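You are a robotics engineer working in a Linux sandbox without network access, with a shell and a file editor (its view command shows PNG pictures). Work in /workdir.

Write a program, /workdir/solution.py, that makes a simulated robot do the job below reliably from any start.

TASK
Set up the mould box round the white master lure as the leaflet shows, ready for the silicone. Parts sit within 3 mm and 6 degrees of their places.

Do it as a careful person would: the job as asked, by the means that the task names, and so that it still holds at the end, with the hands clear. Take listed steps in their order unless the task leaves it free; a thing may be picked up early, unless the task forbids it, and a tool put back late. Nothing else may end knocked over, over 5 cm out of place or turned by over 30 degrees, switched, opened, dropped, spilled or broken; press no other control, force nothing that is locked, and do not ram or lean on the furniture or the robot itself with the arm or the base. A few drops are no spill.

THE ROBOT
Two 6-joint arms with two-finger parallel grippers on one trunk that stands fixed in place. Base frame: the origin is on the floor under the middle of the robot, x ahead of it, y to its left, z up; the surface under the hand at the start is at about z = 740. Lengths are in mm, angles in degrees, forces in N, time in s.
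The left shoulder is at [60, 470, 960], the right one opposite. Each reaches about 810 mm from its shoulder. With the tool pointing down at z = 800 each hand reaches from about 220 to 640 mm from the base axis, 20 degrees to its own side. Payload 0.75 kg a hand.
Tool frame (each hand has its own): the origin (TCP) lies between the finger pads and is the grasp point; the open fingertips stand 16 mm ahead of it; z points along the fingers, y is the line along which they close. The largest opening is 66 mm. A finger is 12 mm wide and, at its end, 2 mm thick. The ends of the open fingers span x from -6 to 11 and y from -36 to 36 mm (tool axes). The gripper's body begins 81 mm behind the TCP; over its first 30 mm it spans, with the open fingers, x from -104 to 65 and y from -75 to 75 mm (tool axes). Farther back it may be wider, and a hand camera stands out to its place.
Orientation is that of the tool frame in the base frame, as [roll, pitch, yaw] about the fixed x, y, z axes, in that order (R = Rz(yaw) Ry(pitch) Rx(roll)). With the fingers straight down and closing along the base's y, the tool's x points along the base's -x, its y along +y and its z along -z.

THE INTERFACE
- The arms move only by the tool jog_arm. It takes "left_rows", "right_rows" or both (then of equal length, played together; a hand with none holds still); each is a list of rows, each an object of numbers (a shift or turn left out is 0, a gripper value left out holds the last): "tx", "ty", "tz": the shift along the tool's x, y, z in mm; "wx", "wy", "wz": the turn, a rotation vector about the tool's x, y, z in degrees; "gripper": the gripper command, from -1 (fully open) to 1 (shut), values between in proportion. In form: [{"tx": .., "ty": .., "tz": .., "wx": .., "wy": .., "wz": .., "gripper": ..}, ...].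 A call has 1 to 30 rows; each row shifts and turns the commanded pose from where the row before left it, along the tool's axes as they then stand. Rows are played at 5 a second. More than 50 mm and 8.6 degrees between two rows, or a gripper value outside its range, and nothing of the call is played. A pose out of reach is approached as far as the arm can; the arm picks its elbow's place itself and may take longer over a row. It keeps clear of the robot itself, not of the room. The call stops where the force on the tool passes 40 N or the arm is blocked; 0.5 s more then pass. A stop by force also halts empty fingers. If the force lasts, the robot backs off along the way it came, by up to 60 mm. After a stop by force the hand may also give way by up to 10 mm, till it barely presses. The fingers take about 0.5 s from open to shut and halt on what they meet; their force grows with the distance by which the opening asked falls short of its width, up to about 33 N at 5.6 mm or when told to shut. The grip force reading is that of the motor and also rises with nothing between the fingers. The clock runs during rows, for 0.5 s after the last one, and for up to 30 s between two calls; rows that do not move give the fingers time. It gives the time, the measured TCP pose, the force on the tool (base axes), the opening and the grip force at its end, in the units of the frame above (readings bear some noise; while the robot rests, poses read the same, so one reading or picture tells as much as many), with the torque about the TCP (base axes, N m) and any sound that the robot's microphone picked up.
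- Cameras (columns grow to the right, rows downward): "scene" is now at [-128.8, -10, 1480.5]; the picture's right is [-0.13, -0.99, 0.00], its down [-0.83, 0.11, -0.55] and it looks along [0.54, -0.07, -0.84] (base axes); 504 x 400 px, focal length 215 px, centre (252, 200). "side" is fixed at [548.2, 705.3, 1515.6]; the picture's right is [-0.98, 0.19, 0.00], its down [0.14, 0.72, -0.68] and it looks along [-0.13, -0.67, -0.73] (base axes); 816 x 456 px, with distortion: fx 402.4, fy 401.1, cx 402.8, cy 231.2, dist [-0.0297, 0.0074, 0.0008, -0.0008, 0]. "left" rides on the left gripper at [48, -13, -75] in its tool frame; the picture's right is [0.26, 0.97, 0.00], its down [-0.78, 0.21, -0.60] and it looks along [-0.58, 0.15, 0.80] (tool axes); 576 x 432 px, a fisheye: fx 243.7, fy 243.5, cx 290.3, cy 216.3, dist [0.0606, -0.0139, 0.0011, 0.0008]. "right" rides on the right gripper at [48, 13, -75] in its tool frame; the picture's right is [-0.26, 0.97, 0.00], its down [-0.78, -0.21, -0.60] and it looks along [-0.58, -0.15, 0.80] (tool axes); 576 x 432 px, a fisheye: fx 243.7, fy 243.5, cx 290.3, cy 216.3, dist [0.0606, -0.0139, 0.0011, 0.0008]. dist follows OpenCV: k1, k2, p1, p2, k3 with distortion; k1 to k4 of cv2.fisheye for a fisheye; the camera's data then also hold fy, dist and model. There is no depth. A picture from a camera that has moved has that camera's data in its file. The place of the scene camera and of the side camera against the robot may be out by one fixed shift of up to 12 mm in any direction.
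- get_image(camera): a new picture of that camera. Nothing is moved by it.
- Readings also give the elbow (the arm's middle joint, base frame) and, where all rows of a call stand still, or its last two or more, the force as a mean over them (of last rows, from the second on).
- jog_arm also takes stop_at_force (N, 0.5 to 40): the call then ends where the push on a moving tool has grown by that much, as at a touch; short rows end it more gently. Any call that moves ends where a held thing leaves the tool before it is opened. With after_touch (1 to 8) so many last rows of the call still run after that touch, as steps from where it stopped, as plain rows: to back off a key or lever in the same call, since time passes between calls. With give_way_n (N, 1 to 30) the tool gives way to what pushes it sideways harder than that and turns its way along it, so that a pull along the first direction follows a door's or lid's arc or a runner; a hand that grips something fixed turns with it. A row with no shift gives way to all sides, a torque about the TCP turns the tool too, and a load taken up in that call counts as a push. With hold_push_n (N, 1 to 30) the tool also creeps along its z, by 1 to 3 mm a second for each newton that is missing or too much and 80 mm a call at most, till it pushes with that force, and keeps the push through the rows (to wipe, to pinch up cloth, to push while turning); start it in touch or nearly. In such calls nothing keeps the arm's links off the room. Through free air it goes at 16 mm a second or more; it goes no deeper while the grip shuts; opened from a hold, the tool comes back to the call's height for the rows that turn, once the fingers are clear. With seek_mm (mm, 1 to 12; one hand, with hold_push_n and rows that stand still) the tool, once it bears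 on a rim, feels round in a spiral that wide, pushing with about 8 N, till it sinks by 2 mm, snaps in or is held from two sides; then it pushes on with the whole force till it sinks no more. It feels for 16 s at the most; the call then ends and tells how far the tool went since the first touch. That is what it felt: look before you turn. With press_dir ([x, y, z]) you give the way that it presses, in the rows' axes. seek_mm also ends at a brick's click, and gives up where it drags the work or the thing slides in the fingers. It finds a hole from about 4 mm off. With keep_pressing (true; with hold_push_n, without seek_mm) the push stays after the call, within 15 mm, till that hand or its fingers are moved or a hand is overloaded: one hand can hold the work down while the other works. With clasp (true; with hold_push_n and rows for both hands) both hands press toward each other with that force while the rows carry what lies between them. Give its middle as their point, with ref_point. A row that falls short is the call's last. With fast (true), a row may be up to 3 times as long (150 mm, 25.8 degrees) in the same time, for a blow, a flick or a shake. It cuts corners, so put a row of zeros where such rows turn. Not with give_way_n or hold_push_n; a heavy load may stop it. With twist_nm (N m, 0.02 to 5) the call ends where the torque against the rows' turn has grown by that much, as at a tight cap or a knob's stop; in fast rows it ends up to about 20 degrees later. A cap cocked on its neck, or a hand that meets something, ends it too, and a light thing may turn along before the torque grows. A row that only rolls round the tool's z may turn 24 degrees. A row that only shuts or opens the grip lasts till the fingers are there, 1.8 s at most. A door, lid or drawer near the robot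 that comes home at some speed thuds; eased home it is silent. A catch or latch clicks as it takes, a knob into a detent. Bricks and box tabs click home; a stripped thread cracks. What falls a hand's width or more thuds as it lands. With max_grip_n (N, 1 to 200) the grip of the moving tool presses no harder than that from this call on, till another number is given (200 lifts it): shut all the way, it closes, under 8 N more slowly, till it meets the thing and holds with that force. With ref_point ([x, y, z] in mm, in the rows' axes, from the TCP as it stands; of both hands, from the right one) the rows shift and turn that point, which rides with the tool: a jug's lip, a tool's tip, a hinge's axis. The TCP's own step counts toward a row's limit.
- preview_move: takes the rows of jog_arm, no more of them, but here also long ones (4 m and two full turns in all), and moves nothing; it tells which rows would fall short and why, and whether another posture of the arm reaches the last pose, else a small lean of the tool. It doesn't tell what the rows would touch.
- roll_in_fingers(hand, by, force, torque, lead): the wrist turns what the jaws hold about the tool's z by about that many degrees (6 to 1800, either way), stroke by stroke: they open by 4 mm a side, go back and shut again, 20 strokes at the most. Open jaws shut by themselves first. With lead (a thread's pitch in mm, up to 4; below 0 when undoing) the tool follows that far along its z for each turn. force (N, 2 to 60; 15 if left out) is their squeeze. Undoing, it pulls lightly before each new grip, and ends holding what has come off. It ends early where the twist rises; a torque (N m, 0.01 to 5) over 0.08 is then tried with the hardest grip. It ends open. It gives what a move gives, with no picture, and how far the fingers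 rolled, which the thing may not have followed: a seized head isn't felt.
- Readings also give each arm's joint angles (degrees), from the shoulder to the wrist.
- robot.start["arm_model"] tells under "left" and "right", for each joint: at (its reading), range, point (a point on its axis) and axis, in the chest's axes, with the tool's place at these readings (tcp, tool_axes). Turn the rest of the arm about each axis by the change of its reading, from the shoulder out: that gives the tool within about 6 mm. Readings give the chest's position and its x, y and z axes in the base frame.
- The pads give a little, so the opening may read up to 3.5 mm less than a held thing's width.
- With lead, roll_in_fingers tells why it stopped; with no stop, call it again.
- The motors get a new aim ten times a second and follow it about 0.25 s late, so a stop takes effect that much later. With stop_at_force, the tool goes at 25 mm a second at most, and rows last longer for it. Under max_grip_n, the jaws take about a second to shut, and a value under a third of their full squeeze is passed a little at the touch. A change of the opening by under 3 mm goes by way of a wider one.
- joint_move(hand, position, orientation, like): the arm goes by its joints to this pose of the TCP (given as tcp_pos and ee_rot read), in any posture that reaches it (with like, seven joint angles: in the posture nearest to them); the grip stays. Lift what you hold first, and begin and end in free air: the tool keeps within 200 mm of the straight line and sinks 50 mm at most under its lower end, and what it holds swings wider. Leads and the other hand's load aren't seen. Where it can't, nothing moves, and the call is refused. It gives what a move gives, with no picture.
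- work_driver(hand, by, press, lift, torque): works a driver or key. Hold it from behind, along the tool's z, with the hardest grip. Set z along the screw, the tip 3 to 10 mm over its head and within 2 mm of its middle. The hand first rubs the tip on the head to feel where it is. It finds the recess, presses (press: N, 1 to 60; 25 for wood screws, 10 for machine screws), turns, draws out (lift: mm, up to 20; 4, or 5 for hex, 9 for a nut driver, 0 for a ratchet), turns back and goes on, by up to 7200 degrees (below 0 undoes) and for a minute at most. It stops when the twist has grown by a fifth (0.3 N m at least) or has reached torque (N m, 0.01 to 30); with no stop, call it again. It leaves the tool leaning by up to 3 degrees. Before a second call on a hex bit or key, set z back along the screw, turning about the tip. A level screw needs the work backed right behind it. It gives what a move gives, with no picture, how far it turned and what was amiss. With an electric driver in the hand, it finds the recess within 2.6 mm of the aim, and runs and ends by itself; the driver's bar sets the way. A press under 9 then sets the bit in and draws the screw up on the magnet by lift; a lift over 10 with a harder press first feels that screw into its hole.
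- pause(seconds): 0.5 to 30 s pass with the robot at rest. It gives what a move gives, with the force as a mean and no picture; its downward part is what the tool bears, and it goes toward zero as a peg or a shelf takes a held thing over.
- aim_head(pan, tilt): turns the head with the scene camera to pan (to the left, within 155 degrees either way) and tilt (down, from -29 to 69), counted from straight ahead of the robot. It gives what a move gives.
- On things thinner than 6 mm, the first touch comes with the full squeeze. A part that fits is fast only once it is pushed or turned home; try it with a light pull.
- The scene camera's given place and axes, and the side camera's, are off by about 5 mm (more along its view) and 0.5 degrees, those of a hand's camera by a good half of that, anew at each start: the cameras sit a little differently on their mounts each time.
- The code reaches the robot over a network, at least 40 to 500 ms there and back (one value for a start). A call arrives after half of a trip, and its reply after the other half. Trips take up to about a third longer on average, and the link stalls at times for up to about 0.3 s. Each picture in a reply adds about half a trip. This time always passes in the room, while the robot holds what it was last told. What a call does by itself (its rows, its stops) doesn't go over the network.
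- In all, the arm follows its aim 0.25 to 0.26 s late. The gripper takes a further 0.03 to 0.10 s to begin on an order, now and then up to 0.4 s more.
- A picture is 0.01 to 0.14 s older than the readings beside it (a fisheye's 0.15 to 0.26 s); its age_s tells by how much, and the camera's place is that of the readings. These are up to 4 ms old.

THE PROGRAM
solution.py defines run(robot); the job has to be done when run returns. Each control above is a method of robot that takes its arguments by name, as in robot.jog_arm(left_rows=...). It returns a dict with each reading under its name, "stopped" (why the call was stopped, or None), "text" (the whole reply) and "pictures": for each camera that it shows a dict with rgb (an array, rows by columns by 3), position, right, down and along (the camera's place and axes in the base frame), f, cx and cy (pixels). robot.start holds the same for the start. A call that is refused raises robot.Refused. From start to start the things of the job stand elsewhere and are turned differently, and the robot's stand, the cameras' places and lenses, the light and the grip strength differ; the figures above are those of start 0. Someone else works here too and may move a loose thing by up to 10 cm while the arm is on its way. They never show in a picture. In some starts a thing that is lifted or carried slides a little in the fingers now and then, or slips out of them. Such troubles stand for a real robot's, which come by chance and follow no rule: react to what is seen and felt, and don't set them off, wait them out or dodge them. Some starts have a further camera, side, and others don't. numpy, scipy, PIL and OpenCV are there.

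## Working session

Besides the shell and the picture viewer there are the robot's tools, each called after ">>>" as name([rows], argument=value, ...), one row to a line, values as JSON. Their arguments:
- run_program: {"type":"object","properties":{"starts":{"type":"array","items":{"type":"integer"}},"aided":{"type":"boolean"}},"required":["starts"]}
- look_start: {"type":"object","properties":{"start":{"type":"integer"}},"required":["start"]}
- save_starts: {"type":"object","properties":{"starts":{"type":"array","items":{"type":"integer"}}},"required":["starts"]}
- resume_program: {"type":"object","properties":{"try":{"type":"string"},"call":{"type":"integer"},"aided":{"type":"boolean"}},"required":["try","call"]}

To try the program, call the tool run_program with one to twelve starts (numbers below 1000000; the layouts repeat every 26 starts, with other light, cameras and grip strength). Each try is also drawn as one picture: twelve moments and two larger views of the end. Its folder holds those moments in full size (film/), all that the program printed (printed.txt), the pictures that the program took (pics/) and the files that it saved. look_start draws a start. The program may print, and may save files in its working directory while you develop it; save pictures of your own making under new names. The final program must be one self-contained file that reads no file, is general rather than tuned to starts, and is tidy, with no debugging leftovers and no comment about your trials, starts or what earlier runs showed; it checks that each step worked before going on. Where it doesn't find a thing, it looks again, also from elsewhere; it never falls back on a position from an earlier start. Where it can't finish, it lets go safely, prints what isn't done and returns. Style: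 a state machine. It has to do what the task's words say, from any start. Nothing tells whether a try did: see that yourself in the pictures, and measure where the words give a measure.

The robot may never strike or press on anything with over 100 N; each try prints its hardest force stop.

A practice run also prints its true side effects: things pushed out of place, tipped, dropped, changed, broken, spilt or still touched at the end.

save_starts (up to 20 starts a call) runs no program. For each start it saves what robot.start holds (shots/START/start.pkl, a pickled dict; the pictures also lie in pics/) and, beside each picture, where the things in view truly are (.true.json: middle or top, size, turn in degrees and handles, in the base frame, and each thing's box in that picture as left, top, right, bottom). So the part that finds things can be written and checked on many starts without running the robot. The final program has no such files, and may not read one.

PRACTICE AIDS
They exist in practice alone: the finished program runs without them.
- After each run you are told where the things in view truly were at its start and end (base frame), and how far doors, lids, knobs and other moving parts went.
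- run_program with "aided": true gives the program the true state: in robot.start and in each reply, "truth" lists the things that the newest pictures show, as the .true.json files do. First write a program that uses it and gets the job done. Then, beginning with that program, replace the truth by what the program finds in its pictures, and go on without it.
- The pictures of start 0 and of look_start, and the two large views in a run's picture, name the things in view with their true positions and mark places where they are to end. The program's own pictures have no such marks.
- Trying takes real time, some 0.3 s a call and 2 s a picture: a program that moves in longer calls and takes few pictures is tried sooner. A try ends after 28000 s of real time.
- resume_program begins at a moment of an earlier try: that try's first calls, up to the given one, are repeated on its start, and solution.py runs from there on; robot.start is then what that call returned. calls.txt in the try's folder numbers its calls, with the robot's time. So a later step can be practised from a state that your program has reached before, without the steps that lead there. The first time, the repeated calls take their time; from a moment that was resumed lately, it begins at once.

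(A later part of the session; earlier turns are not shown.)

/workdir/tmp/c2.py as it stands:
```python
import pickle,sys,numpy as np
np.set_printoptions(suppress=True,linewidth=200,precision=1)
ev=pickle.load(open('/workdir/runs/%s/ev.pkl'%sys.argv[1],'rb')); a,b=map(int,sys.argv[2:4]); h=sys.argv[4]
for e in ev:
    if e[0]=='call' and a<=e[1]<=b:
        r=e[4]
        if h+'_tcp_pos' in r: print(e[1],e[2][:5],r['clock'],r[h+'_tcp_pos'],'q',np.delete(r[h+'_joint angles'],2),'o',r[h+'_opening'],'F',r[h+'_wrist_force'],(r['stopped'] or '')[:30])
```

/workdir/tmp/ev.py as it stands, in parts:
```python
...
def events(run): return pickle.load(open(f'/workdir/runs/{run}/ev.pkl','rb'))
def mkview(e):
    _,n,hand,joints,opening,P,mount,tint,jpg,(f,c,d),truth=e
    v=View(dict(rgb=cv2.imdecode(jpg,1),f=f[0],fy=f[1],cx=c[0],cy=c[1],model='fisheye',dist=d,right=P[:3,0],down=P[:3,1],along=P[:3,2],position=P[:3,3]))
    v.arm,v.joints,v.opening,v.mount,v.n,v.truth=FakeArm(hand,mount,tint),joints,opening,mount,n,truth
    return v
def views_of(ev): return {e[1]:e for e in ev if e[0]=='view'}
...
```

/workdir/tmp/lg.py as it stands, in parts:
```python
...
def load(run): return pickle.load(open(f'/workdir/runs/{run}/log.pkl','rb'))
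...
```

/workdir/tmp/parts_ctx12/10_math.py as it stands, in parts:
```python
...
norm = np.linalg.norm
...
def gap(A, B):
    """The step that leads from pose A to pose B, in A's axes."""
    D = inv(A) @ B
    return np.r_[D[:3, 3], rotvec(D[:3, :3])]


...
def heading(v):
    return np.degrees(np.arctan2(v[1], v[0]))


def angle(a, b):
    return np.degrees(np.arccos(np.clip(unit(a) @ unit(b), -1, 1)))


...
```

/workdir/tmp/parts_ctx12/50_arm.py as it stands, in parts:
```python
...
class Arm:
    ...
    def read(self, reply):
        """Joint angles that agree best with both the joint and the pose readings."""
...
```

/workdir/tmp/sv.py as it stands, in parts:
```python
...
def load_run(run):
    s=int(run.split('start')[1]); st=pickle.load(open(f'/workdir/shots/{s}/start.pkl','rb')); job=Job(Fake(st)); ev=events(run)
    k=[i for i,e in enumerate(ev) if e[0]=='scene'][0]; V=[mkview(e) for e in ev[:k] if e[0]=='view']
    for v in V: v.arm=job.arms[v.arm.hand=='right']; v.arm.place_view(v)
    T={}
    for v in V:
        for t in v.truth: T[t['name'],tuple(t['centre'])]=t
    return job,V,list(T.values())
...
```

```bash
cd /workdir/tmp && python3 - <<'E'
s=open('sv.py').read()
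s=s.replace("""st=pickle.load(open(f'/workdir/shots/{s}/start.pkl','rb'))""","""st=pickle.load(open(f'/workdir/shots/{s%26}/start.pkl','rb'))""")
s=s.replace("""    for v in V: v.arm=job""","""    for a,v in zip(job.arms,(V[0],V[6])): a.told_mount=v.mount.copy(); a.mount=v.mount.copy()
    for v in V: v.arm=job""")
open('sv.py','w').write(s)
E
python3 sv.py 022_start46 noparts log 2>&1 | cut -c1-150 | head -120
```

```text
  p10 right plate 0.90/496 [ 1.31  0.86 -1.16  0.22  4.44 -0.95] [-1.24 -0.14 -0.32  3.07 -2.53  0.53]
  p12 right plate 0.93/376 [-5.35 -8.19 -1.06 -0.14  0.46 -0.09] [-1.4  -0.36  0.02  3.37 -2.75 -2.16]
  p11 right plate 0.83/346 [-1.39  0.89 -0.71 -0.11  0.12  0.01] [-1.38  0.12 -0.7   3.11 -2.49 -2.29]
  p7 right walls board 0.74/418 [19.41 12.47 -0.07  0.01 -0.04 -0.56] [-1.74  0.12 -0.71  3.11 -2.48 -2.29]
  p5 left parts board 0.91/454 [ 2.29 -5.01 -3.12 -0.58  0.71  1.02] [ 0.24 -0.31  0.11 -0.93  0.15  0.05]
  p9 right plate 0.94/143 [ 1.03 -0.22  0.26 -0.01  0.06  0.01] [-1.77  0.18 -0.84  3.1  -2.45 -2.4 ]
  p4 left plate 0.90/294 [ 5.24 17.62  1.81 -0.01  0.09  0.38] [-0.47  0.59 -1.19 -1.01  0.55  0.04]
  p8 right walls board 0.85/307 [-0.34  0.44 -0.67  0.11 -0.08  0.07] [-0.7  -0.01 -0.69  3.16 -2.48 -2.47]
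  p12 right walls board 0.76/500 [ 0.71 -0.47 -0.4   0.06 -0.21  0.02] [-0.68  0.01 -0.82  3.15 -2.38 -2.43]
  p4 left parts board 0.89/306 [ 0.15  1.42 -0.32 -0.07  0.04  0.13] [-0.37  0.21 -0.57 -1.07  0.37  0.33]
  p8 right plate 0.82/182 [ 0.12  0.82 -0.18  0.    0.   -0.05] [-0.51  0.02 -0.88  3.19 -2.35 -2.41]
  p3 left parts board 0.83/271 [-0.77 -0.22 -0.83  0.05  0.18  0.01] [-0.36  0.32 -0.78 -0.87  0.42  0.28]
  p6 left parts board 0.82/294 [ 0.36 -1.06 -0.22  0.16 -0.05  0.01] [-0.32  0.23 -0.61 -0.93  0.22  0.33]
  p9 right walls board 0.67/346 [ 0.06  1.04  0.92 -0.07 -0.09  0.1 ] [-0.62  0.07 -0.93  3.24 -2.29 -2.47]
  p11 right walls board 0.72/500 [ 0.68  0.26 -0.29 -0.09 -0.05  0.05] [-0.62  0.05 -0.9   3.25 -2.3  -2.45]
  p10 right walls board 0.79/310 [ 0.37 -0.63  0.46 -0.07 -0.05  0.08] [-0.6   0.06 -0.9   3.24 -2.34 -2.43]
  p10 right parts board 0.70/314 [ 0.72 -0.92 -1.6  -0.2   0.09  0.04] [-0.57 -0.09 -0.81  3.22 -2.38 -2.4 ]
  p2 left parts board 0.87/269 [ 0.2   0.53 -0.36 -0.09 -0.01 -0.04] [-0.35  0.28 -0.55 -0.88  0.23  0.28]
  p16 right plate 0.62/394 [-0.31 17.77 -5.77  3.47  1.69  2.07] [-0.38  0.47 -1.59  2.4  -1.61 -2.44]
  p10 right plate 0.62/496 [-4.07 -3.51  2.74 -0.23  1.08 -0.44] [-0.29  0.55 -1.47  3.04 -2.41 -1.42]
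  p15 right plate 0.62/395 [0.02 0.36 0.47 0.03 0.05 0.17] [-0.32  0.61 -1.48  3.1  -2.37 -1.58]
  p13 left plate 0.90/401 [13.6  12.13 -2.65  0.5   0.21  0.03] [ 0.43  0.86 -1.92 -1.31  1.88  1.86]
  p14 left plate 0.92/343 [-4.49  6.39 -0.21  1.07 -0.26 -1.85] [-0.06  0.44 -0.61 -0.91  0.45  0.9 ]
  p12 right plate 0.58/382 [-3.64 -5.96  1.06 -0.5   0.43 -0.18] [ 0.75  0.12 -0.76  3.21 -2.55 -2.1 ]
  p11 right plate 0.66/345 [-0.5   0.95 -0.33 -0.22  0.13  0.11] [ 0.71  0.22 -0.83  3.12 -2.54 -2.17]
  p7 right walls board 0.71/491 [20.12 30.53  0.33  0.01 -0.14  1.39] [ 0.68  0.17 -0.79  3.11 -2.55 -2.16]
  p5 left parts board 0.90/454 [ 8.77 -2.65  0.03  0.13 -0.06  2.2 ] [ 0.09  0.77 -0.93 -0.93  0.47  1.54]
  p9 right plate 0.57/158 [-0.01 -0.56  0.49 -0.05  0.03  0.07] [ 0.64  0.25 -0.83  3.09 -2.53 -2.21]
  p4 left plate 0.88/296 [ 0.37 -7.41  1.45 -0.11  0.09  0.08] [-0.18  0.89 -1.14 -0.87  0.48  0.42]
  p8 right walls board 0.86/333 [-0.46  1.58 -1.46  0.25 -0.11  0.12] [-0.01  0.13 -0.83  3.17 -2.49 -2.29]
  p12 right walls board 0.76/500 [ 0.14 -0.35 -0.81  0.12 -0.2   0.03] [-0.    0.16 -0.9   3.13 -2.45 -2.26]
  p4 left parts board 0.89/306 [ 0.03 -0.05 -0.9  -0.14  0.14  0.1 ] [-0.2   0.75 -1.1  -0.83  0.49  0.42]
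  p8 right plate 0.56/194 [-3.21 -0.33 -1.12 -0.05 -0.03  0.06] [-0.01  0.21 -0.7   3.19 -2.49 -2.24]
  p13 left parts board 0.80/377 [-0.55  0.63 -1.31 -0.25  0.19 -0.08] [-0.18  0.8  -0.95 -0.86  0.47  0.4 ]
  p3 left parts board 0.83/271 [ 0.43 -0.8  -0.26 -0.01  0.13  0.05] [-0.19  0.82 -1.01 -0.87  0.46  0.33]
  p6 left parts board 0.83/294 [ 0.73 -1.19 -0.24  0.05 -0.02  0.01] [-0.18  0.78 -0.96 -0.89  0.41  0.33]
  p9 right walls board 0.65/342 [ 0.12  1.28  0.47 -0.04 -0.07  0.14] [-0.09  0.3  -0.74  3.24 -2.46 -2.31]
  p11 right walls board 0.73/500 [ 0.19 -0.53  0.13 -0.11 -0.04  0.09] [-0.1   0.24 -0.75  3.25 -2.46 -2.33]
  p10 right walls board 0.79/308 [ 0.02 -0.73  0.44 -0.07 -0.04  0.07] [-0.08  0.22 -0.75  3.24 -2.49 -2.31]
  p2 left parts board 0.87/270 [ 0.58  0.26 -0.05 -0.11  0.02  0.01] [-0.2   0.73 -0.89 -0.9   0.4   0.33]
  p16 right walls board 0.76/290 [-0.71  0.2   0.27 -0.09 -0.18  0.05] [-0.09  0.19 -0.78  3.23 -2.44 -2.31]
  p15 right walls board 0.60/300 [-0.54 -0.61  0.26 -0.03 -0.04 -0.07] [-0.09  0.21 -0.85  3.22 -2.37 -2.31]
  p14 left parts board 0.68/170 [-0.08  0.45  0.01  0.01  0.02  0.03] [-0.22  0.7  -0.91 -0.9   0.44  0.33]
  p16 right plate 0.90/394 [20.76 18.4  -5.87  2.94  1.84  2.19] [-1.53  0.5  -1.34  2.53 -1.19 -2.6 ]
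  p10 right plate 0.90/496 [-6.73 -3.37  0.17  0.31  1.52 -0.76] [-1.27  0.4  -1.22  3.   -2.46 -1.38]
  p15 right plate 0.95/395 [ 0.56  0.56  0.17 -0.01  0.09  0.14] [-1.3   0.35 -1.05  3.07 -2.49 -1.53]
  p13 left plate 0.90/401 [ 0.19 15.87 -2.66  0.49  0.29  1.03] [-1.   -0.3   0.3   0.03 -0.39 -1.23]
  p14 left plate 0.91/343 [ 2.99 -4.8   4.32 -0.84  0.43  1.12] [-0.53  0.02 -0.26 -0.88  0.42  0.04]
  p12 right plate 0.92/376 [-0.83 -1.67 -0.21 -0.24  0.16 -0.07] [-0.3   0.1  -0.74  3.15 -2.46 -2.29]
  p11 right plate 0.83/346 [-0.1   0.63 -0.19 -0.14  0.16  0.07] [-0.33  0.11 -0.74  3.09 -2.47 -2.31]
  p7 right walls board 0.72/425 [19.51 19.74  0.06  0.01 -0.03  0.56] [-0.35  0.1  -0.73  3.09 -2.48 -2.31]
  p5 left parts board 0.91/454 [ 8.75  3.05 -1.54 -0.02  0.24  1.44] [-0.42  0.33 -0.66 -0.92  0.48  0.36]
  p9 right plate 0.94/143 [ 0.8  -0.23  0.1  -0.02  0.08  0.05] [-0.39  0.12 -0.83  3.08 -2.42 -2.4 ]
  p4 left plate 0.88/294 [ 0.17 -1.16  0.18 -0.01  0.02  0.05] [-0.49  0.37 -0.7  -0.91  0.47  0.21]
  p8 right walls board 0.85/309 [-0.4   0.44 -0.54  0.09 -0.08  0.05] [-0.5   0.02 -0.79  3.11 -2.39 -2.43]
  p12 right walls board 0.77/500 [ 0.74 -0.37 -0.27  0.02 -0.16  0.  ] [-0.49  0.03 -0.84  3.12 -2.38 -2.41]
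  p4 left parts board 0.89/306 [ 0.14  0.33 -0.03 -0.04  0.12  0.09] [-0.48  0.31 -0.61 -0.9   0.46  0.26]
  p8 right plate 0.82/182 [ 0.03  0.8  -0.27  0.01  0.   -0.02] [-0.43  0.05 -0.87  3.15 -2.38 -2.38]
  p13 left parts board 0.74/377 [ 0.16  0.66 -0.15 -0.08 -0.01  0.01] [-0.48  0.25 -0.54 -0.9   0.45  0.27]
  p3 left parts board 0.82/271 [-0.36 -0.69 -0.57  0.    0.18  0.01] [-0.47  0.21 -0.62 -0.86  0.46  0.23]
  p6 left parts board 0.83/294 [ 0.13 -1.47 -0.48  0.14 -0.03  0.05] [-0.45  0.24 -0.64 -0.88  0.42  0.25]
  p9 right walls board 0.67/346 [ 0.01  1.14  0.97 -0.08 -0.09  0.1 ] [-0.48  0.12 -0.88  3.19 -2.37 -2.43]
  p11 right walls board 0.72/500 [ 0.71  0.31 -0.16 -0.12 -0.06  0.03] [-0.47  0.09 -0.86  3.2  -2.38 -2.4 ]
  p10 right walls board 0.79/310 [ 0.34 -0.51  0.44 -0.09 -0.05  0.07] [-0.45  0.09 -0.87  3.2  -2.39 -2.38]
  p10 right parts board 0.70/314 [ 0.27 -0.93 -1.74 -0.21  0.11  0.1 ] [-0.46 -0.08 -0.78  3.17 -2.42 -2.35]
  p2 left parts board 0.87/269 [ 0.   -0.15 -0.1  -0.07  0.04 -0.02] [-0.43  0.3  -0.65 -0.87  0.42  0.23]
  p16 right walls board 0.77/295 [-0.74  0.61  0.22 -0.1  -0.15  0.06] [-0.47 -0.13 -0.79  3.17 -2.38 -2.36]
  p15 right walls board 0.59/300 [-0.45 -0.24  0.18 -0.03 -0.02 -0.04] [-0.48 -0.12 -0.83  3.17 -2.35 -2.36]
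  p14 left parts board 0.63/170 [ 0.18  0.38  0.18  0.   -0.01  0.04] [-0.43  0.32 -0.69 -0.88  0.44  0.24]
  p16 right plate 0.90/394 [20.76 18.4  -5.86  2.94  1.84  2.19] [-1.53  0.5  -1.34  2.54 -1.19 -2.6 ]
  p10 right plate 0.90/496 [-6.73 -3.37  0.16  0.31  1.52 -0.76] [-1.27  0.4  -1.22  3.   -2.46 -1.38]
  p15 right plate 0.95/395 [ 0.56  0.56  0.17 -0.01  0.09  0.14] [-1.3   0.35 -1.05  3.07 -2.49 -1.53]
  p13 left plate 0.91/401 [ 0.19 15.87 -2.66  0.49  0.29  1.03] [-1.   -0.3   0.3   0.03 -0.39 -1.23]
  p14 left plate 0.91/343 [ 2.99 -4.81  4.33 -0.84  0.43  1.12] [-0.53  0.02 -0.26 -0.88  0.42  0.04]
  p12 right plate 0.92/376 [-0.83 -1.67 -0.21 -0.24  0.16 -0.07] [-0.3   0.1  -0.74  3.15 -2.46 -2.29]
  p11 right plate 0.83/346 [-0.09  0.63 -0.19 -0.14  0.16  0.07] [-0.33  0.11 -0.74  3.09 -2.47 -2.31]
  p7 right walls board 0.71/424 [19.51 19.74  0.03  0.01 -0.02  0.56] [-0.35  0.1  -0.73  3.09 -2.47 -2.31]
  p5 left parts board 0.91/454 [ 8.76  3.04 -1.53 -0.03  0.25  1.44] [-0.43  0.33 -0.66 -0.92  0.48  0.36]
  p9 right plate 0.94/143 [ 0.8  -0.23  0.1  -0.02  0.08  0.05] [-0.39  0.12 -0.83  3.08 -2.41 -2.4 ]
  p4 left plate 0.88/294 [ 0.18 -1.15  0.18 -0.01  0.02  0.05] [-0.49  0.37 -0.7  -0.91  0.47  0.21]
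  p8 right walls board 0.85/311 [-0.4   0.43 -0.54  0.09 -0.08  0.05] [-0.5   0.03 -0.8   3.11 -2.39 -2.43]
  p12 right walls board 0.77/500 [ 0.74 -0.38 -0.27  0.02 -0.16  0.  ] [-0.48  0.03 -0.85  3.12 -2.38 -2.41]
  p4 left parts board 0.89/306 [ 0.14  0.32 -0.01 -0.04  0.12  0.08] [-0.48  0.31 -0.62 -0.9   0.46  0.26]
  p8 right plate 0.82/182 [ 0.01  0.8  -0.26  0.01  0.   -0.02] [-0.43  0.05 -0.87  3.15 -2.38 -2.38]
  p13 left parts board 0.74/377 [ 0.16  0.66 -0.16 -0.08 -0.    0.01] [-0.48  0.25 -0.54 -0.9   0.45  0.27]
  p3 left parts board 0.82/271 [-0.36 -0.7  -0.57  0.    0.18  0.01] [-0.47  0.21 -0.63 -0.86  0.46  0.23]
  p6 left parts board 0.83/294 [ 0.14 -1.47 -0.48  0.14 -0.03  0.05] [-0.46  0.24 -0.64 -0.88  0.42  0.25]
  p9 right walls board 0.67/346 [ 0.    1.15  0.98 -0.09 -0.09  0.1 ] [-0.48  0.12 -0.89  3.19 -2.37 -2.43]
  p11 right walls board 0.73/500 [ 0.71  0.31 -0.16 -0.12 -0.05  0.03] [-0.47  0.1  -0.86  3.2  -2.38 -2.4 ]
  p10 right walls board 0.79/310 [ 0.34 -0.51  0.43 -0.09 -0.05  0.07] [-0.45  0.1  -0.88  3.2  -2.39 -2.39]
  p10 right parts board 0.71/314 [ 0.27 -0.93 -1.74 -0.21  0.11  0.1 ] [-0.46 -0.08 -0.78  3.17 -2.42 -2.36]
  p2 left parts board 0.87/269 [-0.   -0.14 -0.1  -0.07  0.04 -0.02] [-0.43  0.3  -0.65 -0.87  0.42  0.23]
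  p16 right walls board 0.77/294 [-0.73  0.61  0.23 -0.1  -0.15  0.06] [-0.47 -0.12 -0.79  3.17 -2.38 -2.36]
  p15 right walls board 0.59/300 [-0.45 -0.24  0.17 -0.03 -0.02 -0.04] [-0.48 -0.12 -0.83  3.17 -2.35 -2.36]
  p14 left parts board 0.62/170 [ 0.19  0.37  0.19  0.   -0.01  0.04] [-0.43  0.32 -0.69 -0.88  0.44  0.24]
  p17 right walls board 0.77/357 [-2.01  0.18 -0.36 -0.02 -0.04  0.03] [-0.45 -0.14 -0.75  3.16 -2.44 -2.29]
022_start46 24s 17 views 27 res 0.6 1.2 plate [9. 6.] 0.4 | bed 
```

```bash
cd /workdir && awk '$1>1025' runs/022_start46/log.txt | grep -v "hover\|chamfer" | cut -c1-250 | head -48
```

```text
1025.2 c489 APPROACH CHOOSE p147 0.38/49 [578.3 -43.2 750.5] [571.0, -40.0, 750.0]
1025.2 c489 CHOOSE peg [578.3 -43.2 750.5] -> [-79.0 -19.0] r tilt45 o24[ 0  0 -2] SPOT [385.0  93.1 753.4]  cpu 201
1049.4 c492 APPROACH CHOOSE p148 0.78/45 [574.5 -26.3 750.6] [571.0, -40.0, 750.0]
1049.4 c492 CHOOSE peg [574.5 -26.3 750.6] -> [-79.0 -19.0] r tilt45 o24[ 0  0 -2] SPOT [350.3 130.4 753.4]  cpu 213
1067.8 c494 APPROACH GRASP p149 0.82/46 [575.4 -21.7 748.3] [571.0, -40.0, 750.0]
1078.7 c503 GRASP p151 hold [-3.0 -0.1 -1.6 -0.0 -0.1  0.0] 0.69/20 0.66,0.68, o7.5 F 28.5
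1084.8 c504 CARRY SET_DOWN r tilt-45 o18[-1  0  1] [350.3 130.4 753.4] 
1084.8 c505     look p152 hold [-4.1 -0.1  0.4 -0.1  7.9 -0.1] 0.53/21 0.67,0.97,0.81,0.77,0.73,0.68, SLID o7.5
1093.0 c510 SET_DOWN CHECK p152
1093.0 c511 CHECK peg CHOOSE p153 0.78/47 TRUE [ 5.8  1.5 -0.1] t90
1093.0 c511 CHOOSE peg [349.8 131.1 753.3] -> [-79.0 -19.0] l tilt50 o24[2 0 2]   cpu 222
1112.4 c514 APPROACH CHOOSE p154 0.00/0 [350.9 112.4 754.0] [347.0, 116.0, 753.0]
1112.4 c514 CHOOSE peg [350.9 112.4 754.0] -> [-79.0 -19.0] l tilt50 o24[2 0 2]   cpu 232
1124.1 c516 APPROACH GRASP p155 0.59/55 [352.2 109.8 752.5] [347.0, 116.0, 753.0]
1134.6 c525 GRASP p157 hold [-0.1  0.1 -2.0 -0.0 -0.0 -0.0] 0.22/24 0.57,0.62,0.63,0.58,0.52,0.64, SLID o7.5 F 28.6
1146.1 c527 CARRY SET_DOWN l tilt-40 o18[0 0 1] [275.4 186.8 750.5] 
1146.1 c528     look p158 hold [ 0.2 -0.0 -1.9 -0.1 -0.3 -0.1] 0.38/27 0.38,0.55,0.41,0.47,0.40,0.44, o7.5
1155.0 c533 SET_DOWN CHECK p158
1155.0 c534 CHECK peg CHOOSE p159 0.59/33 TRUE [ 4.7 21.5 -0.2] t180
1155.0 c534 CHOOSE peg [274.9 186.1 750.5] -> [-79.0 -19.0] l tilt-40 o24[0 0 5]   cpu 239
1162.1 c537 APPROACH GRASP p160 0.52/49 [275.9 186.6 750.5] [271.0, 191.0, 750.0]
1167.6 c540    ! jog_arm None left hand out of reach, approached as far as the arm can: row 3 (row 3: the arm would meet the robot's body; short by 7.0 mm and 0.0 degrees) / left joints allow a turn about the tool's z of: [0.0, 0.0]
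1167.6 c540 GRASP SETBACK the hand was stopped p160
1172.3 c543 RECOVER CHOOSE p160
1189.3 c549 INSPECT CHOOSE p162
1189.3 c549 CHOOSE peg [275.9 186.6 750.5] -> [-79.0 -19.0] l tilt-25 o24[0 0 2]   cpu 242
1200.0 c553 APPROACH GRASP p163 0.69/50 [275.2 185.2 750.5] [271.0, 191.0, 750.0]
1212.1 c562 GRASP p165 hold [-0.2  0.1  0.1  0.0 -0.3  0.0] 0.34/31 0.62,0.61,0.45,0.47,0.34,0.42, o7.5 F 29.3
1221.1 c565   obs p166 [-2.8 19.2 42.4  0.4  0.4  0.0] 0.87/500 hold [ 0.3  0.3  0.0  0.1 -0.5  0.0] 0.48/33 0.47,0.48,0.50,0.48,0.24,0.42, o7.5 TRUE [39.3  0.1  0.0] t0
1221.1 c565 SEAT SETBACK the place is out of reach p166
1226.6 c568 RECOVER CARRY p166
1234.4 c569 CARRY SET_DOWN l tilt-26 o18[0 0 2] [299.8  87.9 750.5] 
1234.4 c570     look p167 hold [ -3.7  -0.1  -1.6  -0.0 -42.7  -0.1] 0.27/30 0.52,0.56,0.31,0.61,0.30,0.71, SLID o7.5
1234.4 c570 SET_DOWN SETBACK the place is out of reach p167
1239.8 c573 RECOVER CARRY p167
1239.8 c573 CARRY SETBACK there is no spot for the peg p167
1248.3 c576 RECOVER CARRY p167
1248.3 c576 CARRY SETBACK there is no spot for the peg p167
1257.0 c579 RECOVER CARRY p167
1257.0 c579 CARRY SETBACK there is no spot for the peg p167
1265.6 c582 RECOVER CARRY p167
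1265.6 c582 CARRY SETBACK there is no spot for the peg p167
1274.4 c585 RECOVER CARRY p167
1274.4 c585 CARRY SETBACK there is no spot for the peg p167
1283.5 c588 RECOVER CARRY p167
1283.5 c588 CARRY SETBACK there is no spot for the peg p167
1291.8 c591 RECOVER CARRY p167
1291.8 c591 CARRY SETBACK there is no spot for the peg p167
```

```bash
cd /workdir && awk '/CHOOSE long wall/{c++} c>=1' runs/022_start40/log.txt | grep -v "hover\|feed" | cut -c1-200 | head -44; echo; awk '/CHOOSE wedge/{c++} c>=1' runs/022_start43/log.txt | grep -v "hover\|feed" | cut -c1-200 | head -60
```

```text
 890.4 c529 CHOOSE long wall [ 647.4 -368.0  777.0] -> [  0.0 -32.0] r tilt31 SKEW[ 6.9 -0.0 -4.0] o22[-60   0  10]  PASS cpu 137
 898.2 c532 APPROACH GRASP p151 0.71/209 [ 644.4 -371.7  774.7] [632.0, -373.0, 777.0]
 912.2 c543 GRASP p153 hold [-5.1  1.3 -2.5  0.3  2.7 -2.6] 0.74/72 0.67,0.86, o4.1 F 28.9
 917.7 c544 CARRY HAND_OVER r tilt41 o19[-63  -1   5] [369.6   2.0 955.1] l tilt46 o19[-60   0  10]
 917.7 c545     look p154 hold [-4.3  1.4 -2.1  1.1 11.7 -2.8] 0.70/73 0.64,0.82, o4.1
 935.0 c556 HAND_OVER SETBACK the other hand did not get hold of the long wall p156
 944.0 c562 RECOVER CARRY p156
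 950.6 c564 CARRY HAND_OVER r tilt50 o19[-63  -1   6] [336.6   2.1 973.3] l tilt43 o19[-60   0  10]
 950.6 c565     look p157 hold [-4.7  1.3 -2.3  1.0 12.1 -2.4] 0.69/71 0.65,0.82, o4.1
 967.4 c576 HAND_OVER SETBACK the other hand did not get hold of the long wall p159
 976.4 c582 RECOVER CARRY p159
 983.8 c584 CARRY HAND_OVER r tilt36 o19[-63  -1   6] [336.0  72.3 949.5] l tilt22 o19[-60   0  10]
 983.8 c585     look p160 hold [-4.6  1.2 -2.2  1.1 11.5 -2.4] 0.71/73 0.79,0.81, o4.1
1001.3 c596 HAND_OVER SETBACK the other hand did not get hold of the long wall p162
1010.3 c602 RECOVER CARRY p162
1016.4 c604 CARRY HAND_OVER r tilt23 o19[-63  -1   6] [363.0  55.3 961.5] l tilt31 o19[-60   0  10]
1016.4 c605     look p163 hold [-4.8  1.3 -2.2  1.0 11.5 -2.6] 0.73/73 0.73,0.81, o4.1
1034.9 c616 HAND_OVER SETBACK the other hand did not get hold of the long wall p165
1044.5 c622 RECOVER CARRY p165
1054.2 c624 CARRY SET_DOWN r tilt31 o15[-63  -1   6] [500.0  94.9 765.0] 
1054.2 c625     look p166 hold [-5.0  1.2 -2.3  1.1 11.7 -2.2] 0.65/73 0.72,0.81, o4.1
1061.9 c630 SET_DOWN CHECK p166
1061.9 c631 CHECK long wall CHOOSE p167 0.93/161 TRUE [0.7 0.5 0.0] t0
1089.3 c639 INSPECT CHOOSE p169
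1089.3 c639 CHOOSE long wall [502.3  95.8 765.2] -> [  0.0 -32.0] l tilt15 o21[-75   0  10]   cpu 150
1104.1 c643 APPROACH GRASP p170 0.88/199 [502.0  95.0 765.2] [492.0, 91.0, 765.0]
1113.2 c651 GRASP p172 hold [-0.7  0.1  0.8 -0.0 -0.8  0.0] 0.99/58 0.99,0.97, o4.1 F 29.3
1118.5 c653   obs p173 [ 1.8  0.5 67.8 -0.1  0.7  0.0] 0.88/442 hold [-0.4 -0.0  0.8  0.4 -0.4 -0.0] 0.99/59 0.96,0.98, o4.1 TRUE [ 2.8  1.1 67.8] t0
1120.2 c655   obs p174 [ 2.0  0.6 62.4 -0.0 -0.0  0.0] 0.85/431 hold [-0.4 -0.0  0.8  0.5 -0.4 -0.1] 0.97/60 0.96,0.98, o4.1 TRUE [ 2.8  1.1 62.8] t1
1130.0 c664     look p175 hold [-0.4 -0.0  0.9  0.6 -0.2 -0.1] 0.99/45 0.99,0.99, o4.1 [-0.4 -0.3 33.9 -0.2  0.4  0.1] TRUE [-0.2  1.1 34.8] t0
1131.8 c666     look p176 hold [-0.5 -0.0  0.9  0.6 -0.3 -0.1] 0.99/37 0.99,0.99, o4.1 [-0.4  0.6 25.1 -0.0  0.1  0.1] TRUE [ 0.8  1.1 24.8] t1
1133.4 c668     look p177 hold [-0.5 -0.0  0.9  0.6 -0.4 -0.1] 0.98/30 0.98,0.98, o4.1 [ 0.1  0.6 14.6  0.1  0.2 -0.0] TRUE [ 0.8  0.1 14.8] t1
1135.1 c670     look p178 hold [-0.4  0.1  0.9  0.1 -0.3  0.1] 1.00/22 1.00,1.00, o4.1 [-1.1  0.5  6.3  0.6  0.3 -0.1] TRUE [-0.2  1.1  6.8] t1
1136.7 c671     sink  [ 0.5  0.3  0.8 -0.2 -0.1  0.3] F [2.9, -3.1, 11.0]
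1136.7 c672   obs p179 [0.5 0.2 0.2 0.4 0.1 0.2] 0.69/331 hold [-0.9  0.1  0.7  0.1  0.2  0.3] 1.00/13 0.94,0.94, o4.1 TRUE [0.8 0.1 0.8] t0
1141.3 c675   judge long wall True 0.97/164 [ 0.9  0.6  0.2  0.1 -0.1  0.3] [1.6 0.2] 0.81/435 TRUE [0.8 0.1 0.8] t0
1141.3 c675 CHECK long wall CHOOSE p180 0.97/164 TRUE [0.8 0.1 0.8] t0
1141.3 c675 CHOOSE long wall [ 582.4 -375.4  777.0] -> [ 0.0 32.0] r tilt0 o21[-60   0  10]   cpu 156
1150.8 c678 APPROACH CHOOSE p181 0.67/265 [ 588.7 -387.4  777.9] [576.0, -389.0, 777.0]
1150.8 c678 CHOOSE long wall [ 588.7 -387.4  777.9] -> [ 0.0 32.0] r tilt-3 o21[-60   0  10]   cpu 157
1153.7 c680 APPROACH GRASP p182 0.93/247 [ 588.3 -387.8  777.8] [576.0, -389.0, 777.0]
1164.5 c689 GRASP p184 hold [-2.8 -0.1 -0.2 -0.5  0.1  0.4] 0.87/68 0.87,0.90, o4.1 F 29.1
1168.9 c691   obs p185 [ 0.0  3.1 59.3 -0.9 -0.2  0.3] 0.87/387 hold [-2.7  0.1 -0.5 -1.1  1.0  0.3] 0.93/73 0.93,0.95, o4.1 TRUE [55.2 33.9  0.8] t0
1170.8 c693   obs p186 [ 1.6 -1.2 60.5  0.4 -0.2 -0.1] 0.88/359 hold [-2.8  0.0 -0.5 -0.9  0.8  0.3] 0.97/72 0.97,0.97, o4.1 TRUE [55.2 33.9  0.8] t0

 253.4 c117 CHOOSE wedge [571.3 136.9 749.6] -> [83.9  0.0] l tilt10 o44[0 0 0]   cpu 74
 264.4 c121 APPROACH GRASP p38 0.43/90 [571.3 137.1 748.3] [571.0, 134.0, 750.0]
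 277.7 c130 GRASP p40 hold [-2.7  0.5  3.9  0.8 -0.7 -0.7] 0.71/81 0.94,0.93, SLID o26.7 F 31.9
 281.8 c132   obs p41 [-1.8 -0.5 47.1 -0.2 -0.1  0.2] 0.86/500 hold [-2.7  0.5  4.1  0.8 -0.5 -0.6] 0.86/80 0.84,0.84, o26.7 TRUE [-0.6  3.6 52.5] t3
 283.8 c134   obs p42 [ 1.5  1.0 15.9  0.6 -0.8 -0.1] 0.78/500 hold [-2.2  0.6  3.7  0.6  0.4 -0.6] 0.84/81 0.88,0.85, o26.7 TRUE [ 2.4  4.6 20.5] t3
 292.6 c139     sink  [ 0.3 -1.4  1.8 -0.2 -0.0 -0.1] F [1.5, -0.8, 10.9]
 292.6 c140   obs p43 [ 0.4 -1.4  1.6 -0.8  0.7 -0.1] 0.79/500 hold [-2.7  0.5  4.1  0.9 -0.5 -0.6] 0.91/54 0.91,0.93, o26.7 TRUE [1.4 2.6 6.5] t4
 297.6 c143   judge wedge False 0.55/92 [-1.8 -4.1  1.3  0.3 -0.0  0.7] [4.6 1.4] 0.81/500 TRUE [-0.6 -3.4  2.5] t36
 303.3 c146   judge wedge False 0.62/94 [-1.4  5.0 -0.3  0.2  1.5  0.4] [5.4 0.1] 0.92/481 TRUE [-0.6 -3.4  2.5] t36
 303.3 c146 CHECK SETBACK the wedge does not sit in its place p45
 306.1 c148 RECOVER CHOOSE p45
 316.7 c152 INSPECT CHOOSE p47
 316.7 c152 CHOOSE wedge [362.3  41.1 779.4] -> [83.9  0.0] l tilt-2 o33[2 0 0]   cpu 80
 322.1 c154 APPROACH GRASP p48 0.11/27 [360.3  39.9 779.3] [363.0, 30.0, 782.0]
 333.2 c161 GRASP SETBACK the wedge was not gripped p49
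 337.7 c164 RECOVER CHOOSE p49
 357.3 c171 INSPECT CHOOSE p51
 376.0 c178 SEARCH CHOOSE p54
 376.0 c178 CHOOSE SETBACK no way was found to move the wedge p54
 387.7 c180 RECOVER CHOOSE p54
 400.8 c185 INSPECT CHOOSE p56
 431.4 c194 SEARCH CHOOSE p59
 431.4 c194 CHOOSE wedge [362.6  36.3 785.5] -> [83.9  0.0] l tilt-48 o44[0 0 0] SPOT [600.1 437.3 749.5]  cpu 104
 454.1 c198 APPROACH GRASP p60 0.00/0 [366.1  37.7 785.6] [363.0, 31.0, 782.0]
 470.2 c205 GRASP SETBACK the wedge was not gripped p61
 474.7 c208 RECOVER CHOOSE p61
 497.5 c215 INSPECT CHOOSE p63
 531.1 c225 SEARCH CHOOSE p66
 531.1 c225 CHOOSE SETBACK no way was found to move the wedge p66
 544.7 c227 RECOVER CHOOSE p66
 553.4 c231 INSPECT CHOOSE p68
 576.2 c239 SEARCH CHOOSE p71
 576.2 c239 CHOOSE wedge [364.3  33.6 783.4] -> [83.9  0.0] l tilt1 o44[0 0 0]   cpu 132
 597.6 c243 APPROACH GRASP p72 0.00/0 [364.1  34.8 785.7] [363.0, 30.0, 781.0]
 609.1 c251 GRASP p74 hold [-0.0 -0.1  1.2  1.1 64.9 -0.8] 0.41/87 0.41,0.41,0.61,0.39,0.85,0.48, SLID o26.7 F 31.7
 621.8 c253 CARRY SET_DOWN l tilt65 o38[ 0 -1  0] [495.5 213.3 758.5] 
 621.8 c254     look p75 hold [-0.2  0.0  1.1  1.8 65.3 -1.1] 0.88/45 0.88,0.95, o26.7
 629.4 c259 SET_DOWN CHECK p75
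 629.4 c260 CHECK wedge CHOOSE p76 0.78/87 TRUE [-0.0 -1.5  0.4] t0
 629.4 c260 CHOOSE wedge [498.2 216.1 758.8] -> [83.9  0.0] l tilt0 o33[2 0 0]   cpu 141
 636.8 c263 APPROACH GRASP p77 0.70/105 [498.0 215.8 758.1] [498.0, 212.0, 759.0]
 647.2 c272 GRASP p79 hold [-0.8  0.4  0.7  0.1 -0.0  0.5] 0.75/91 0.75,0.75, o16.2 F 32.7
 654.4 c274   obs p80 [ 0.4 -2.5 42.4 -0.3 -0.1  1.0] 0.95/259 hold [-0.7 -0.1  0.6  0.2  0.3 -0.3] 0.53/95 0.55,0.63,0.67,0.63,0.61,0.47, o16.2 TRUE [ 1.4 -2.4 44.5] t1
 657.2 c276   obs p81 [ 2.5  0.3 17.1 -0.1 -0.2  0.0] 0.98/210 hold [-0.8 -0.0  0.3  0.1  0.5 -0.4] 0.60/95 0.66,0.69, o16.2 TRUE [ 3.4  0.6 18.5] t1
 664.9 c280     sink  [ 1.2 -0.5  4.5  0.0  0.0  0.0] F [-5.8, 9.1, 3.2]
 664.9 c281   obs p82 [ 1.6 -0.7  4.5  0.1  0.2 -1.0] 0.97/194 hold [-0.8  0.4  0.3 -0.1  0.3  0.5] 0.62/73 0.75,0.66, o16.2 TRUE [ 2.4 -0.4  6.5] t1
 673.6 c286     sink  [-0.6  0.6 -1.7  0.3 -0.0 -0.2] F [-3.2, 4.5, 6.0]
 673.6 c287   obs p83 [-3.0  1.4 -4.4  0.9 -0.7  0.5] 0.94/185 hold [-2.9  0.6  2.9  0.3  0.3 -0.1] 0.55/66 0.88,0.86,0.73,0.84,0.65,0.53, SLID o16.2 TRUE [0.4 0.6 0.5] t1
 678.3 c290   judge wedge True 0.62/94 [-0.2  0.1  0.2  0.0 -0.0  0.1] [0.3 0.3] 0.96/252 TRUE [0.4 0.6 0.5] t0
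 678.3 c290 CHECK wedge CHOOSE p84 0.62/94 TRUE [0.4 0.6 0.5] t0
 678.3 c290 CHOOSE peg [448.9 381.9 759.5] -> [-79.0  19.0] l tilt-30 o24[0 0 5]   cpu 146
 687.7 c293 APPROACH GRASP p85 1.00/49 [448.4 382.4 759.4] [449.0, 379.0, 759.0]
 699.0 c302 GRASP p87 hold [ 0.7  0.1 -2.0  0.1  0.0  0.0] 0.92/36 0.92,1.00, o7.6 F 32.0
 705.7 c304   obs p88 [ 0.3  1.5 41.6  0.1 -0.1 -0.0] 0.95/159 hold [ 0.7  0.1 -2.3  0.0  0.2  0.0] 0.93/36 0.91,1.00, o7.6 TRUE [ 0.3  1.9 43.0] t1
 707.8 c306   obs p89 [ 0.3  0.5 16.9 -0.3 -0.1  0.0] 0.96/158 hold [ 0.7  0.1 -2.2  0.0  0.5  0.0] 0.95/36 0.94,1.00, o7.6 TRUE [ 0.3  0.9 18.0] t1
 716.5 c311     sink  [ 1.1 -1.6  6.4 -0.7 -0.4  0.0] F [-14.3, 13.4, 5.6]
 716.5 c312   obs p90 [ 1.3 -1.3  6.6 -0.7 -0.3  0.0] 0.95/158 hold [ 0.8  0.1 -2.2  0.0  0.4  0.0] 1.00/33 1.00,1.00, o7.6 TRUE [ 1.3 -1.1  8.0] t3
 723.3 c316     sink  [-0.3 -0.4 -0.5  0.1  0.3  0.0] F [-8.3, 7.0, 4.5]
 723.3 c317   obs p91 [ 0.2 -0.4 -0.7  0.9  0.5 -0.0] 0.96/158 hold [ 0.8  0.1 -2.2 -0.0 -0.1  0.0] 1.00/28 1.00,1.00, o7.6 TRUE [ 0.3 -0.1  1.0] t4
 727.2 c320   judge peg True 0.96/38 [-0.5  0.5  0.1 -0.0  0.0 -0.0] [0.7 0.1] 0.92/190 TRUE [0.3 0.9 0.0] t0
```

```bash
cd /workdir && python3 tmp/ev.py 022_start40 153 154 155 156 158 159 cols=3 && python3 tmp/c2.py 022_start40 544 557 left
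```

```text
544 jog_a 917.7 [303.9, 469.6, 968.8] q [ -0.2 -15.9 124.8   0.3  75.5  -0.1] o 18.5 F [0.5, 0.3, -0.1] 
546 jog_a 922.7 [403.8, 163.8, 1007.7] q [ 25.6  32.1  64.7  41.4 104.1 -63. ] o 18.5 F [-10.5, 5.1, -1.8] 
547 jog_a 924.5 [402.1, 88.7, 1006.4] q [ 32.9  41.7  48.   44.  104.6 -52.4] o 18.5 F [-13.2, 8.3, -2.6] 
548 jog_a 926.1 [402.3, 88.0, 1006.9] q [ 32.9  41.9  47.7  44.2 104.7 -52. ] o 65.9 F [-10.7, 6.1, -1.6] 
550 jog_a 927.9 [401.9, 87.8, 1006.6] q [ 33.   42.1  47.4  44.2 105.  -52. ] o 18.9 F [-12.3, 8.9, -3.2] 
551 jog_a 929.3 [398.3, 79.1, 993.4] q [ 33.6  43.3  48.5  45.6 103.5 -52.9] o 18.9 F [0.3, 0.2, 2.6] 
552 jog_a 930.7 [391.2, 73.6, 991.8] q [ 34.5  41.6  51.8  45.2 100.8 -54.1] o 18.9 F [15.0, -10.6, 1.8] 
553 jog_a 931.9 [385.0, 68.0, 984.1] q [ 35.3  40.9  54.5  45.2  98.5 -55.1] o 18.9 F [14.8, -9.8, 1.1] 
554 jog_a 933.3 [380.8, 65.2, 973.6] q [ 35.8  41.2  56.2  45.4  97.3 -55.4] o 18.9 F [1.7, 0.2, 3.4] 
556 jog_a 935.0 [380.5, 65.0, 970.8] q [ 35.8  41.5  56.1  45.4  97.3 -55.4] o 0.0 F [-11.4, 8.0, -1.7] 
557 jog_a 936.4 [380.3, 64.7, 970.9] q [ 35.8  41.5  56.2  45.5  97.3 -55.5] o 8.1 F [0.8, -0.2, 2.9] 
```

View /workdir/tmp/a.png

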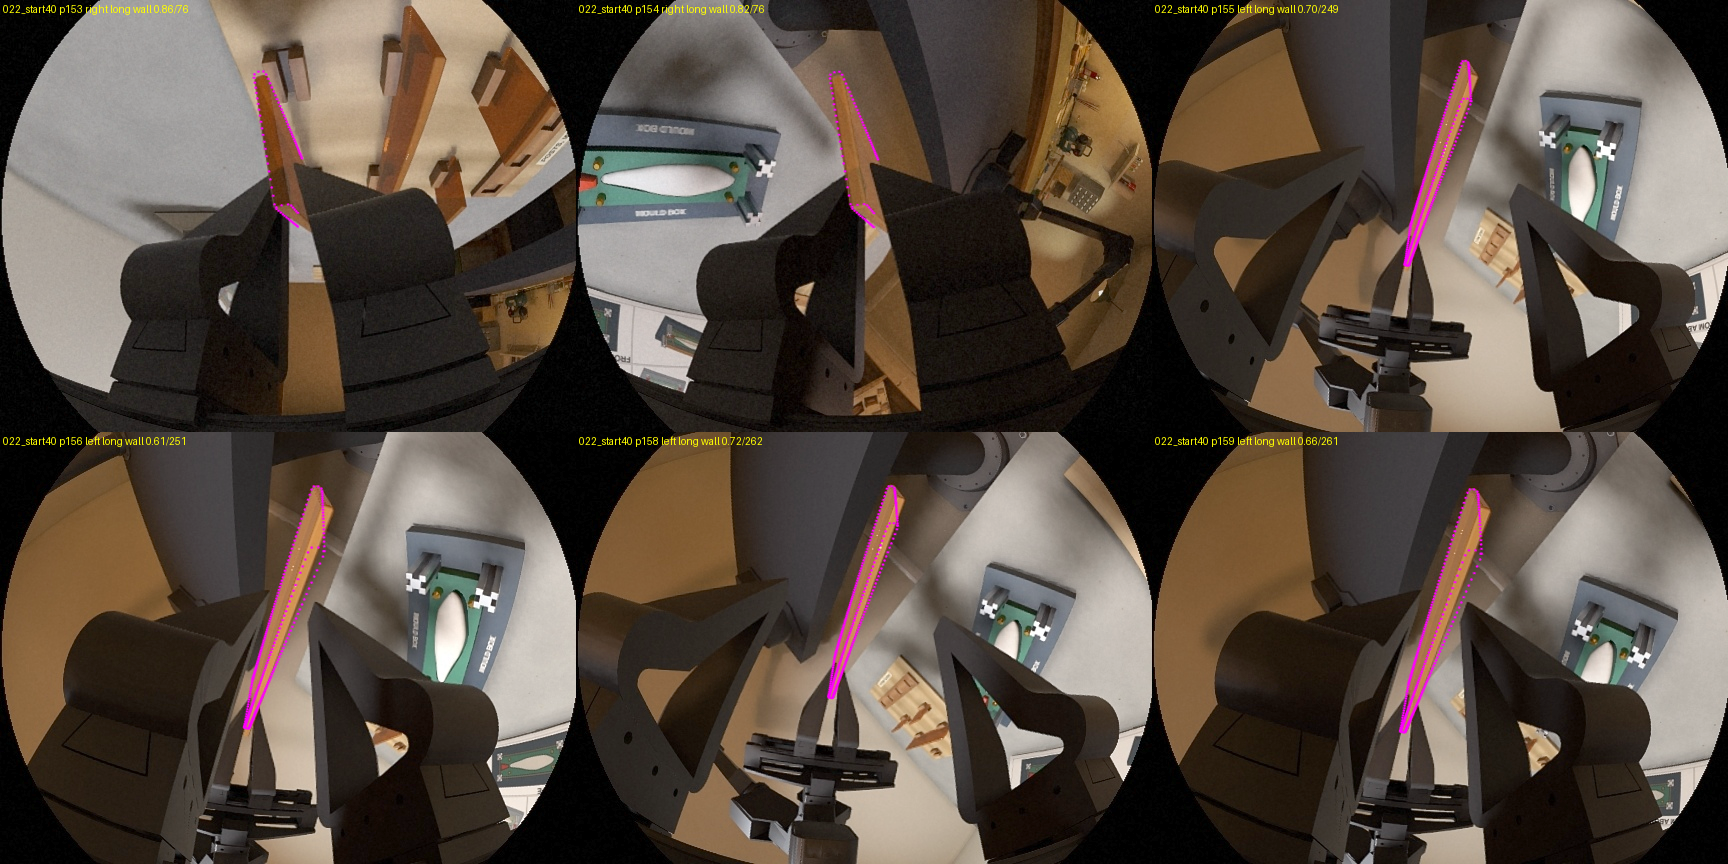

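```bash
cd /workdir && cat > tmp/h8.py <<'E'
from ev import *
ev=events('022_start40'); V=views_of(ev)
for n in (152,153,154,155,156,157,158,159,166):
    v=mkview(V[n]); ms=[e for e in ev if e[0]=='match' and e[1]==n and e[2]=='long wall']
    t=min([t for t in v.truth if 'long' in t['name']],key=lambda t:norm(ms[0][4][:3,3]-t['centre']))
    print(n,v.arm.hand,t['centre'],t['tilt'],t['yaw'])
    for m in ms[:4]: print('    start',m[3][:3,3],'%.1f'%angle(m[3][:3,2],Z),'fit',m[4][:3,3],'%.1f %.1f'%(angle(m[4][:3,2],Z),heading(m[4][:,0])),'%.2f'%m[5], gap(m[3],m[4]))
E
python3 tmp/h8.py; sed -n 1,4p runs/022_start40/log.txt | cut -c1-250
```

```text
152 right [632.0, -373.0, 777.0] 7 -83.0
    start [ 644.4  -371.7   774.74] 2.1 fit [ 643.91 -371.06  775.1 ] 2.3 97.0 0.76 [ 0.7   0.39  0.38 -0.1   0.33 -0.26]
153 right [635.0, -378.0, 802.0] 17 -85.0
    start [ 645.93 -372.38  815.52] 10.2 fit [ 643.18 -372.42  813.73] 11.8 99.0 0.71 [ 0.34  3.01 -1.28 -1.45  1.18  2.  ]
    start [ 645.25 -372.47  815.42] 6.2 fit [ 643.83 -372.09  814.91] 9.4 99.2 0.49 [ 0.56  1.41 -0.36 -3.23  0.21  1.99]
    start [ 644.56 -372.56  815.37] 2.3 fit [ 648.01 -371.04  815.84] 3.4 94.2 0.34 [ 1.06 -3.63  0.35 -1.18 -0.19 -3.  ]
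    start [ 643.18 -372.42  813.73] 11.8 fit [ 643.29 -372.63  812.62] 12.2 98.8 0.74 [-0.17  0.15 -1.11 -0.09  1.36  0.06]
154 right [356.0, -6.0, 947.0] 43 -86.0
    start [370.81   1.06 958.3 ] 36.0 fit [370.2    0.55 957.77] 35.3 88.8 0.70 [-0.44  0.14 -0.84 -0.74  0.36  0.06]
    start [370.81   1.06 958.3 ] 36.0 fit [373.52   0.04 962.72] 36.9 89.3 0.64 [-1.59  0.19  5.04  0.51  1.76 -0.27]
    start [370.81   1.06 958.3 ] 36.0 fit [368.42  -2.31 953.47] 40.1 93.1 0.82 [-2.68 -1.15 -5.64  1.06  9.08 -1.07]
155 left [355.0, -6.0, 948.0] 42 -86.0
    start [370.2    0.55 957.77] 35.3 fit [370.65   1.42 957.51] 36.8 -91.3 0.70 [-0.91  0.43  0.14 -1.38 -0.59 -0.51]
156 left [355.0, -6.0, 950.0] 42 -86.0
    start [370.65   1.42 957.51] 36.8 fit [369.39   1.59 957.56] 36.6 -91.7 0.61 [-0.13 -1.06 -0.67  0.23 -0.01 -0.47]
157 right [324.0, -2.0, 960.0] 43 -76.0
    start [339.33   3.38 972.28] 39.8 fit [338.95   3.04 971.53] 39.4 98.0 0.69 [-0.29 -0.16 -0.85 -0.42  0.72 -0.24]
    start [339.33   3.38 972.28] 39.8 fit [340.89   3.56 974.51] 40.0 98.5 0.65 [-0.02  0.22  2.71  0.15  1.3  -0.04]
    start [339.33   3.38 972.28] 39.8 fit [335.04  -0.15 964.15] 42.3 103.9 0.82 [-2.96 -1.57 -9.27  1.2  11.12 -1.4 ]
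158 left [323.0, -3.0, 958.0] 44 -76.0
    start [338.95   3.04 971.53] 39.4 fit [342.12   4.66 971.82] 40.6 -81.8 0.72 [-1.16  2.41  2.38 -1.16 -0.94 -0.59]
159 left [323.0, -3.0, 957.0] 44 -76.0
    start [342.12   4.66 971.82] 40.6 fit [341.85   5.96 971.65] 40.0 -81.8 0.66 [-1.33  0.02 -0.17  0.54 -0.19 -0.08]
166 right [489.0, 87.0, 794.0] 13 -161.0
    start [499.46  94.56 808.03] 0.5 fit [499.67  94.08 807.75] 0.6 20.8 0.65 [ 0.03 -0.53 -0.27 -0.48  0.34 -0.43]
    start [499.46  94.56 808.03] 0.5 fit [498.36  93.9  812.87] 2.0 20.7 0.72 [-1.28 -0.18  4.84  0.36  1.61 -0.49]
    start [499.46  94.56 808.03] 0.5 fit [498.88  93.52 808.06] 5.4 20.5 0.81 [-0.91 -0.77  0.03  0.89  4.96 -0.74]
  96.5 c44 SURVEY p18 30 sightings [-0.1  0.0 -0.3 -1.1 -1.9  2.6 -0.0  0.0  0.4  0.1 -0.0  0.0  0.5  0.3  0.0 -0.5  0.3 -0.6  2.5 -2.8  2.4 -0.1 -0.2  0.6  0.2 -0.0 -0.0 -0.4  0.1 -0.1] real 262 2
  96.5 c44    robot [0.0 0.0 0.0] 0.0
  96.5 c44    plate [495.9 -70.1 751.2] 121.9
  96.5 c44    parts board [509.8 279.9 749.0] -0.3
```

```bash
cd /workdir && cat > tmp/h9.py <<'E'
from ev import *
rows=[]
for d in sorted(glob.glob('/workdir/runs/02[0-9]*/ev.pkl')):
    run=d.split('/')[-2]; ev=events(run); by={}
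    for e in ev:
        if e[0]=='match' and e[2]==sys.argv[1]: by.setdefault(e[1],[]).append(e)
    for n,ms in by.items():
        if len(ms)>=3 and ms[-1][8].shape[1]==6:
            k=[i for i,m in enumerate(ms) if abs(norm(m[8][3:,4])-10)<.1]
            if not k: continue
            firm,sl=ms[k[0]-2],ms[k[0]-1]; pv=max(ms[k[0]:],key=lambda m:m[5])
            rows.append((run,n,firm[5],firm[6],sl[5],pv[5],gap(firm[4],pv[4])[4],gap(firm[3],firm[4])[4]))
A=np.array([r[2:] for r in rows]); print(len(A),'firm pct',np.percentile(A[:,0],[2,10,50]))
for r in rows:
    if r[5]-r[2]>.06 and abs(r[6])>3: print(r[0],r[1],np.array(r[2:]))
E
python3 tmp/h9.py "long wall"
```

```text
496 firm pct [0.73 0.84 0.95]
020_start26 139 [ 0.76 71.    0.82  0.99 -4.76  0.25]
020_start28 129 [  0.78 105.     0.81   0.91  -3.6    0.34]
020_start28 140 [  0.82 103.     0.82   0.93  -3.39   0.52]
020_start30 181 [ 0.8  54.    0.78  0.96  7.05  1.16]
020_start30 182 [ 0.8  53.    0.79  0.96  6.76  1.16]
020_start30 183 [ 0.69 54.    0.75  0.96 12.32  0.88]
020_start30 184 [ 0.59 64.    0.6   0.95 11.26  0.39]
020_start30 225 [ 0.9  59.    0.88  0.97  3.11  2.64]
020_start31 143 [ 0.83 24.    0.98  0.98  3.52  0.18]
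021_start23 130 [ 0.79 66.    0.78  0.97 -4.6   0.32]
022_start40 153 [ 0.74 72.    0.67  0.86  8.2   1.36]
022_start40 154 [ 0.7  73.    0.64  0.82  8.72  0.36]
022_start40 157 [ 0.69 71.    0.65  0.82 10.4   0.72]
022_start40 160 [ 0.71 73.    0.79  0.81 10.09  0.18]
022_start40 163 [ 0.73 73.    0.73  0.81  6.72  0.09]
022_start40 166 [ 0.65 73.    0.72  0.81  4.63  0.34]
022_start82 123 [ 0.89 95.    0.93  1.   -3.26  0.56]
```

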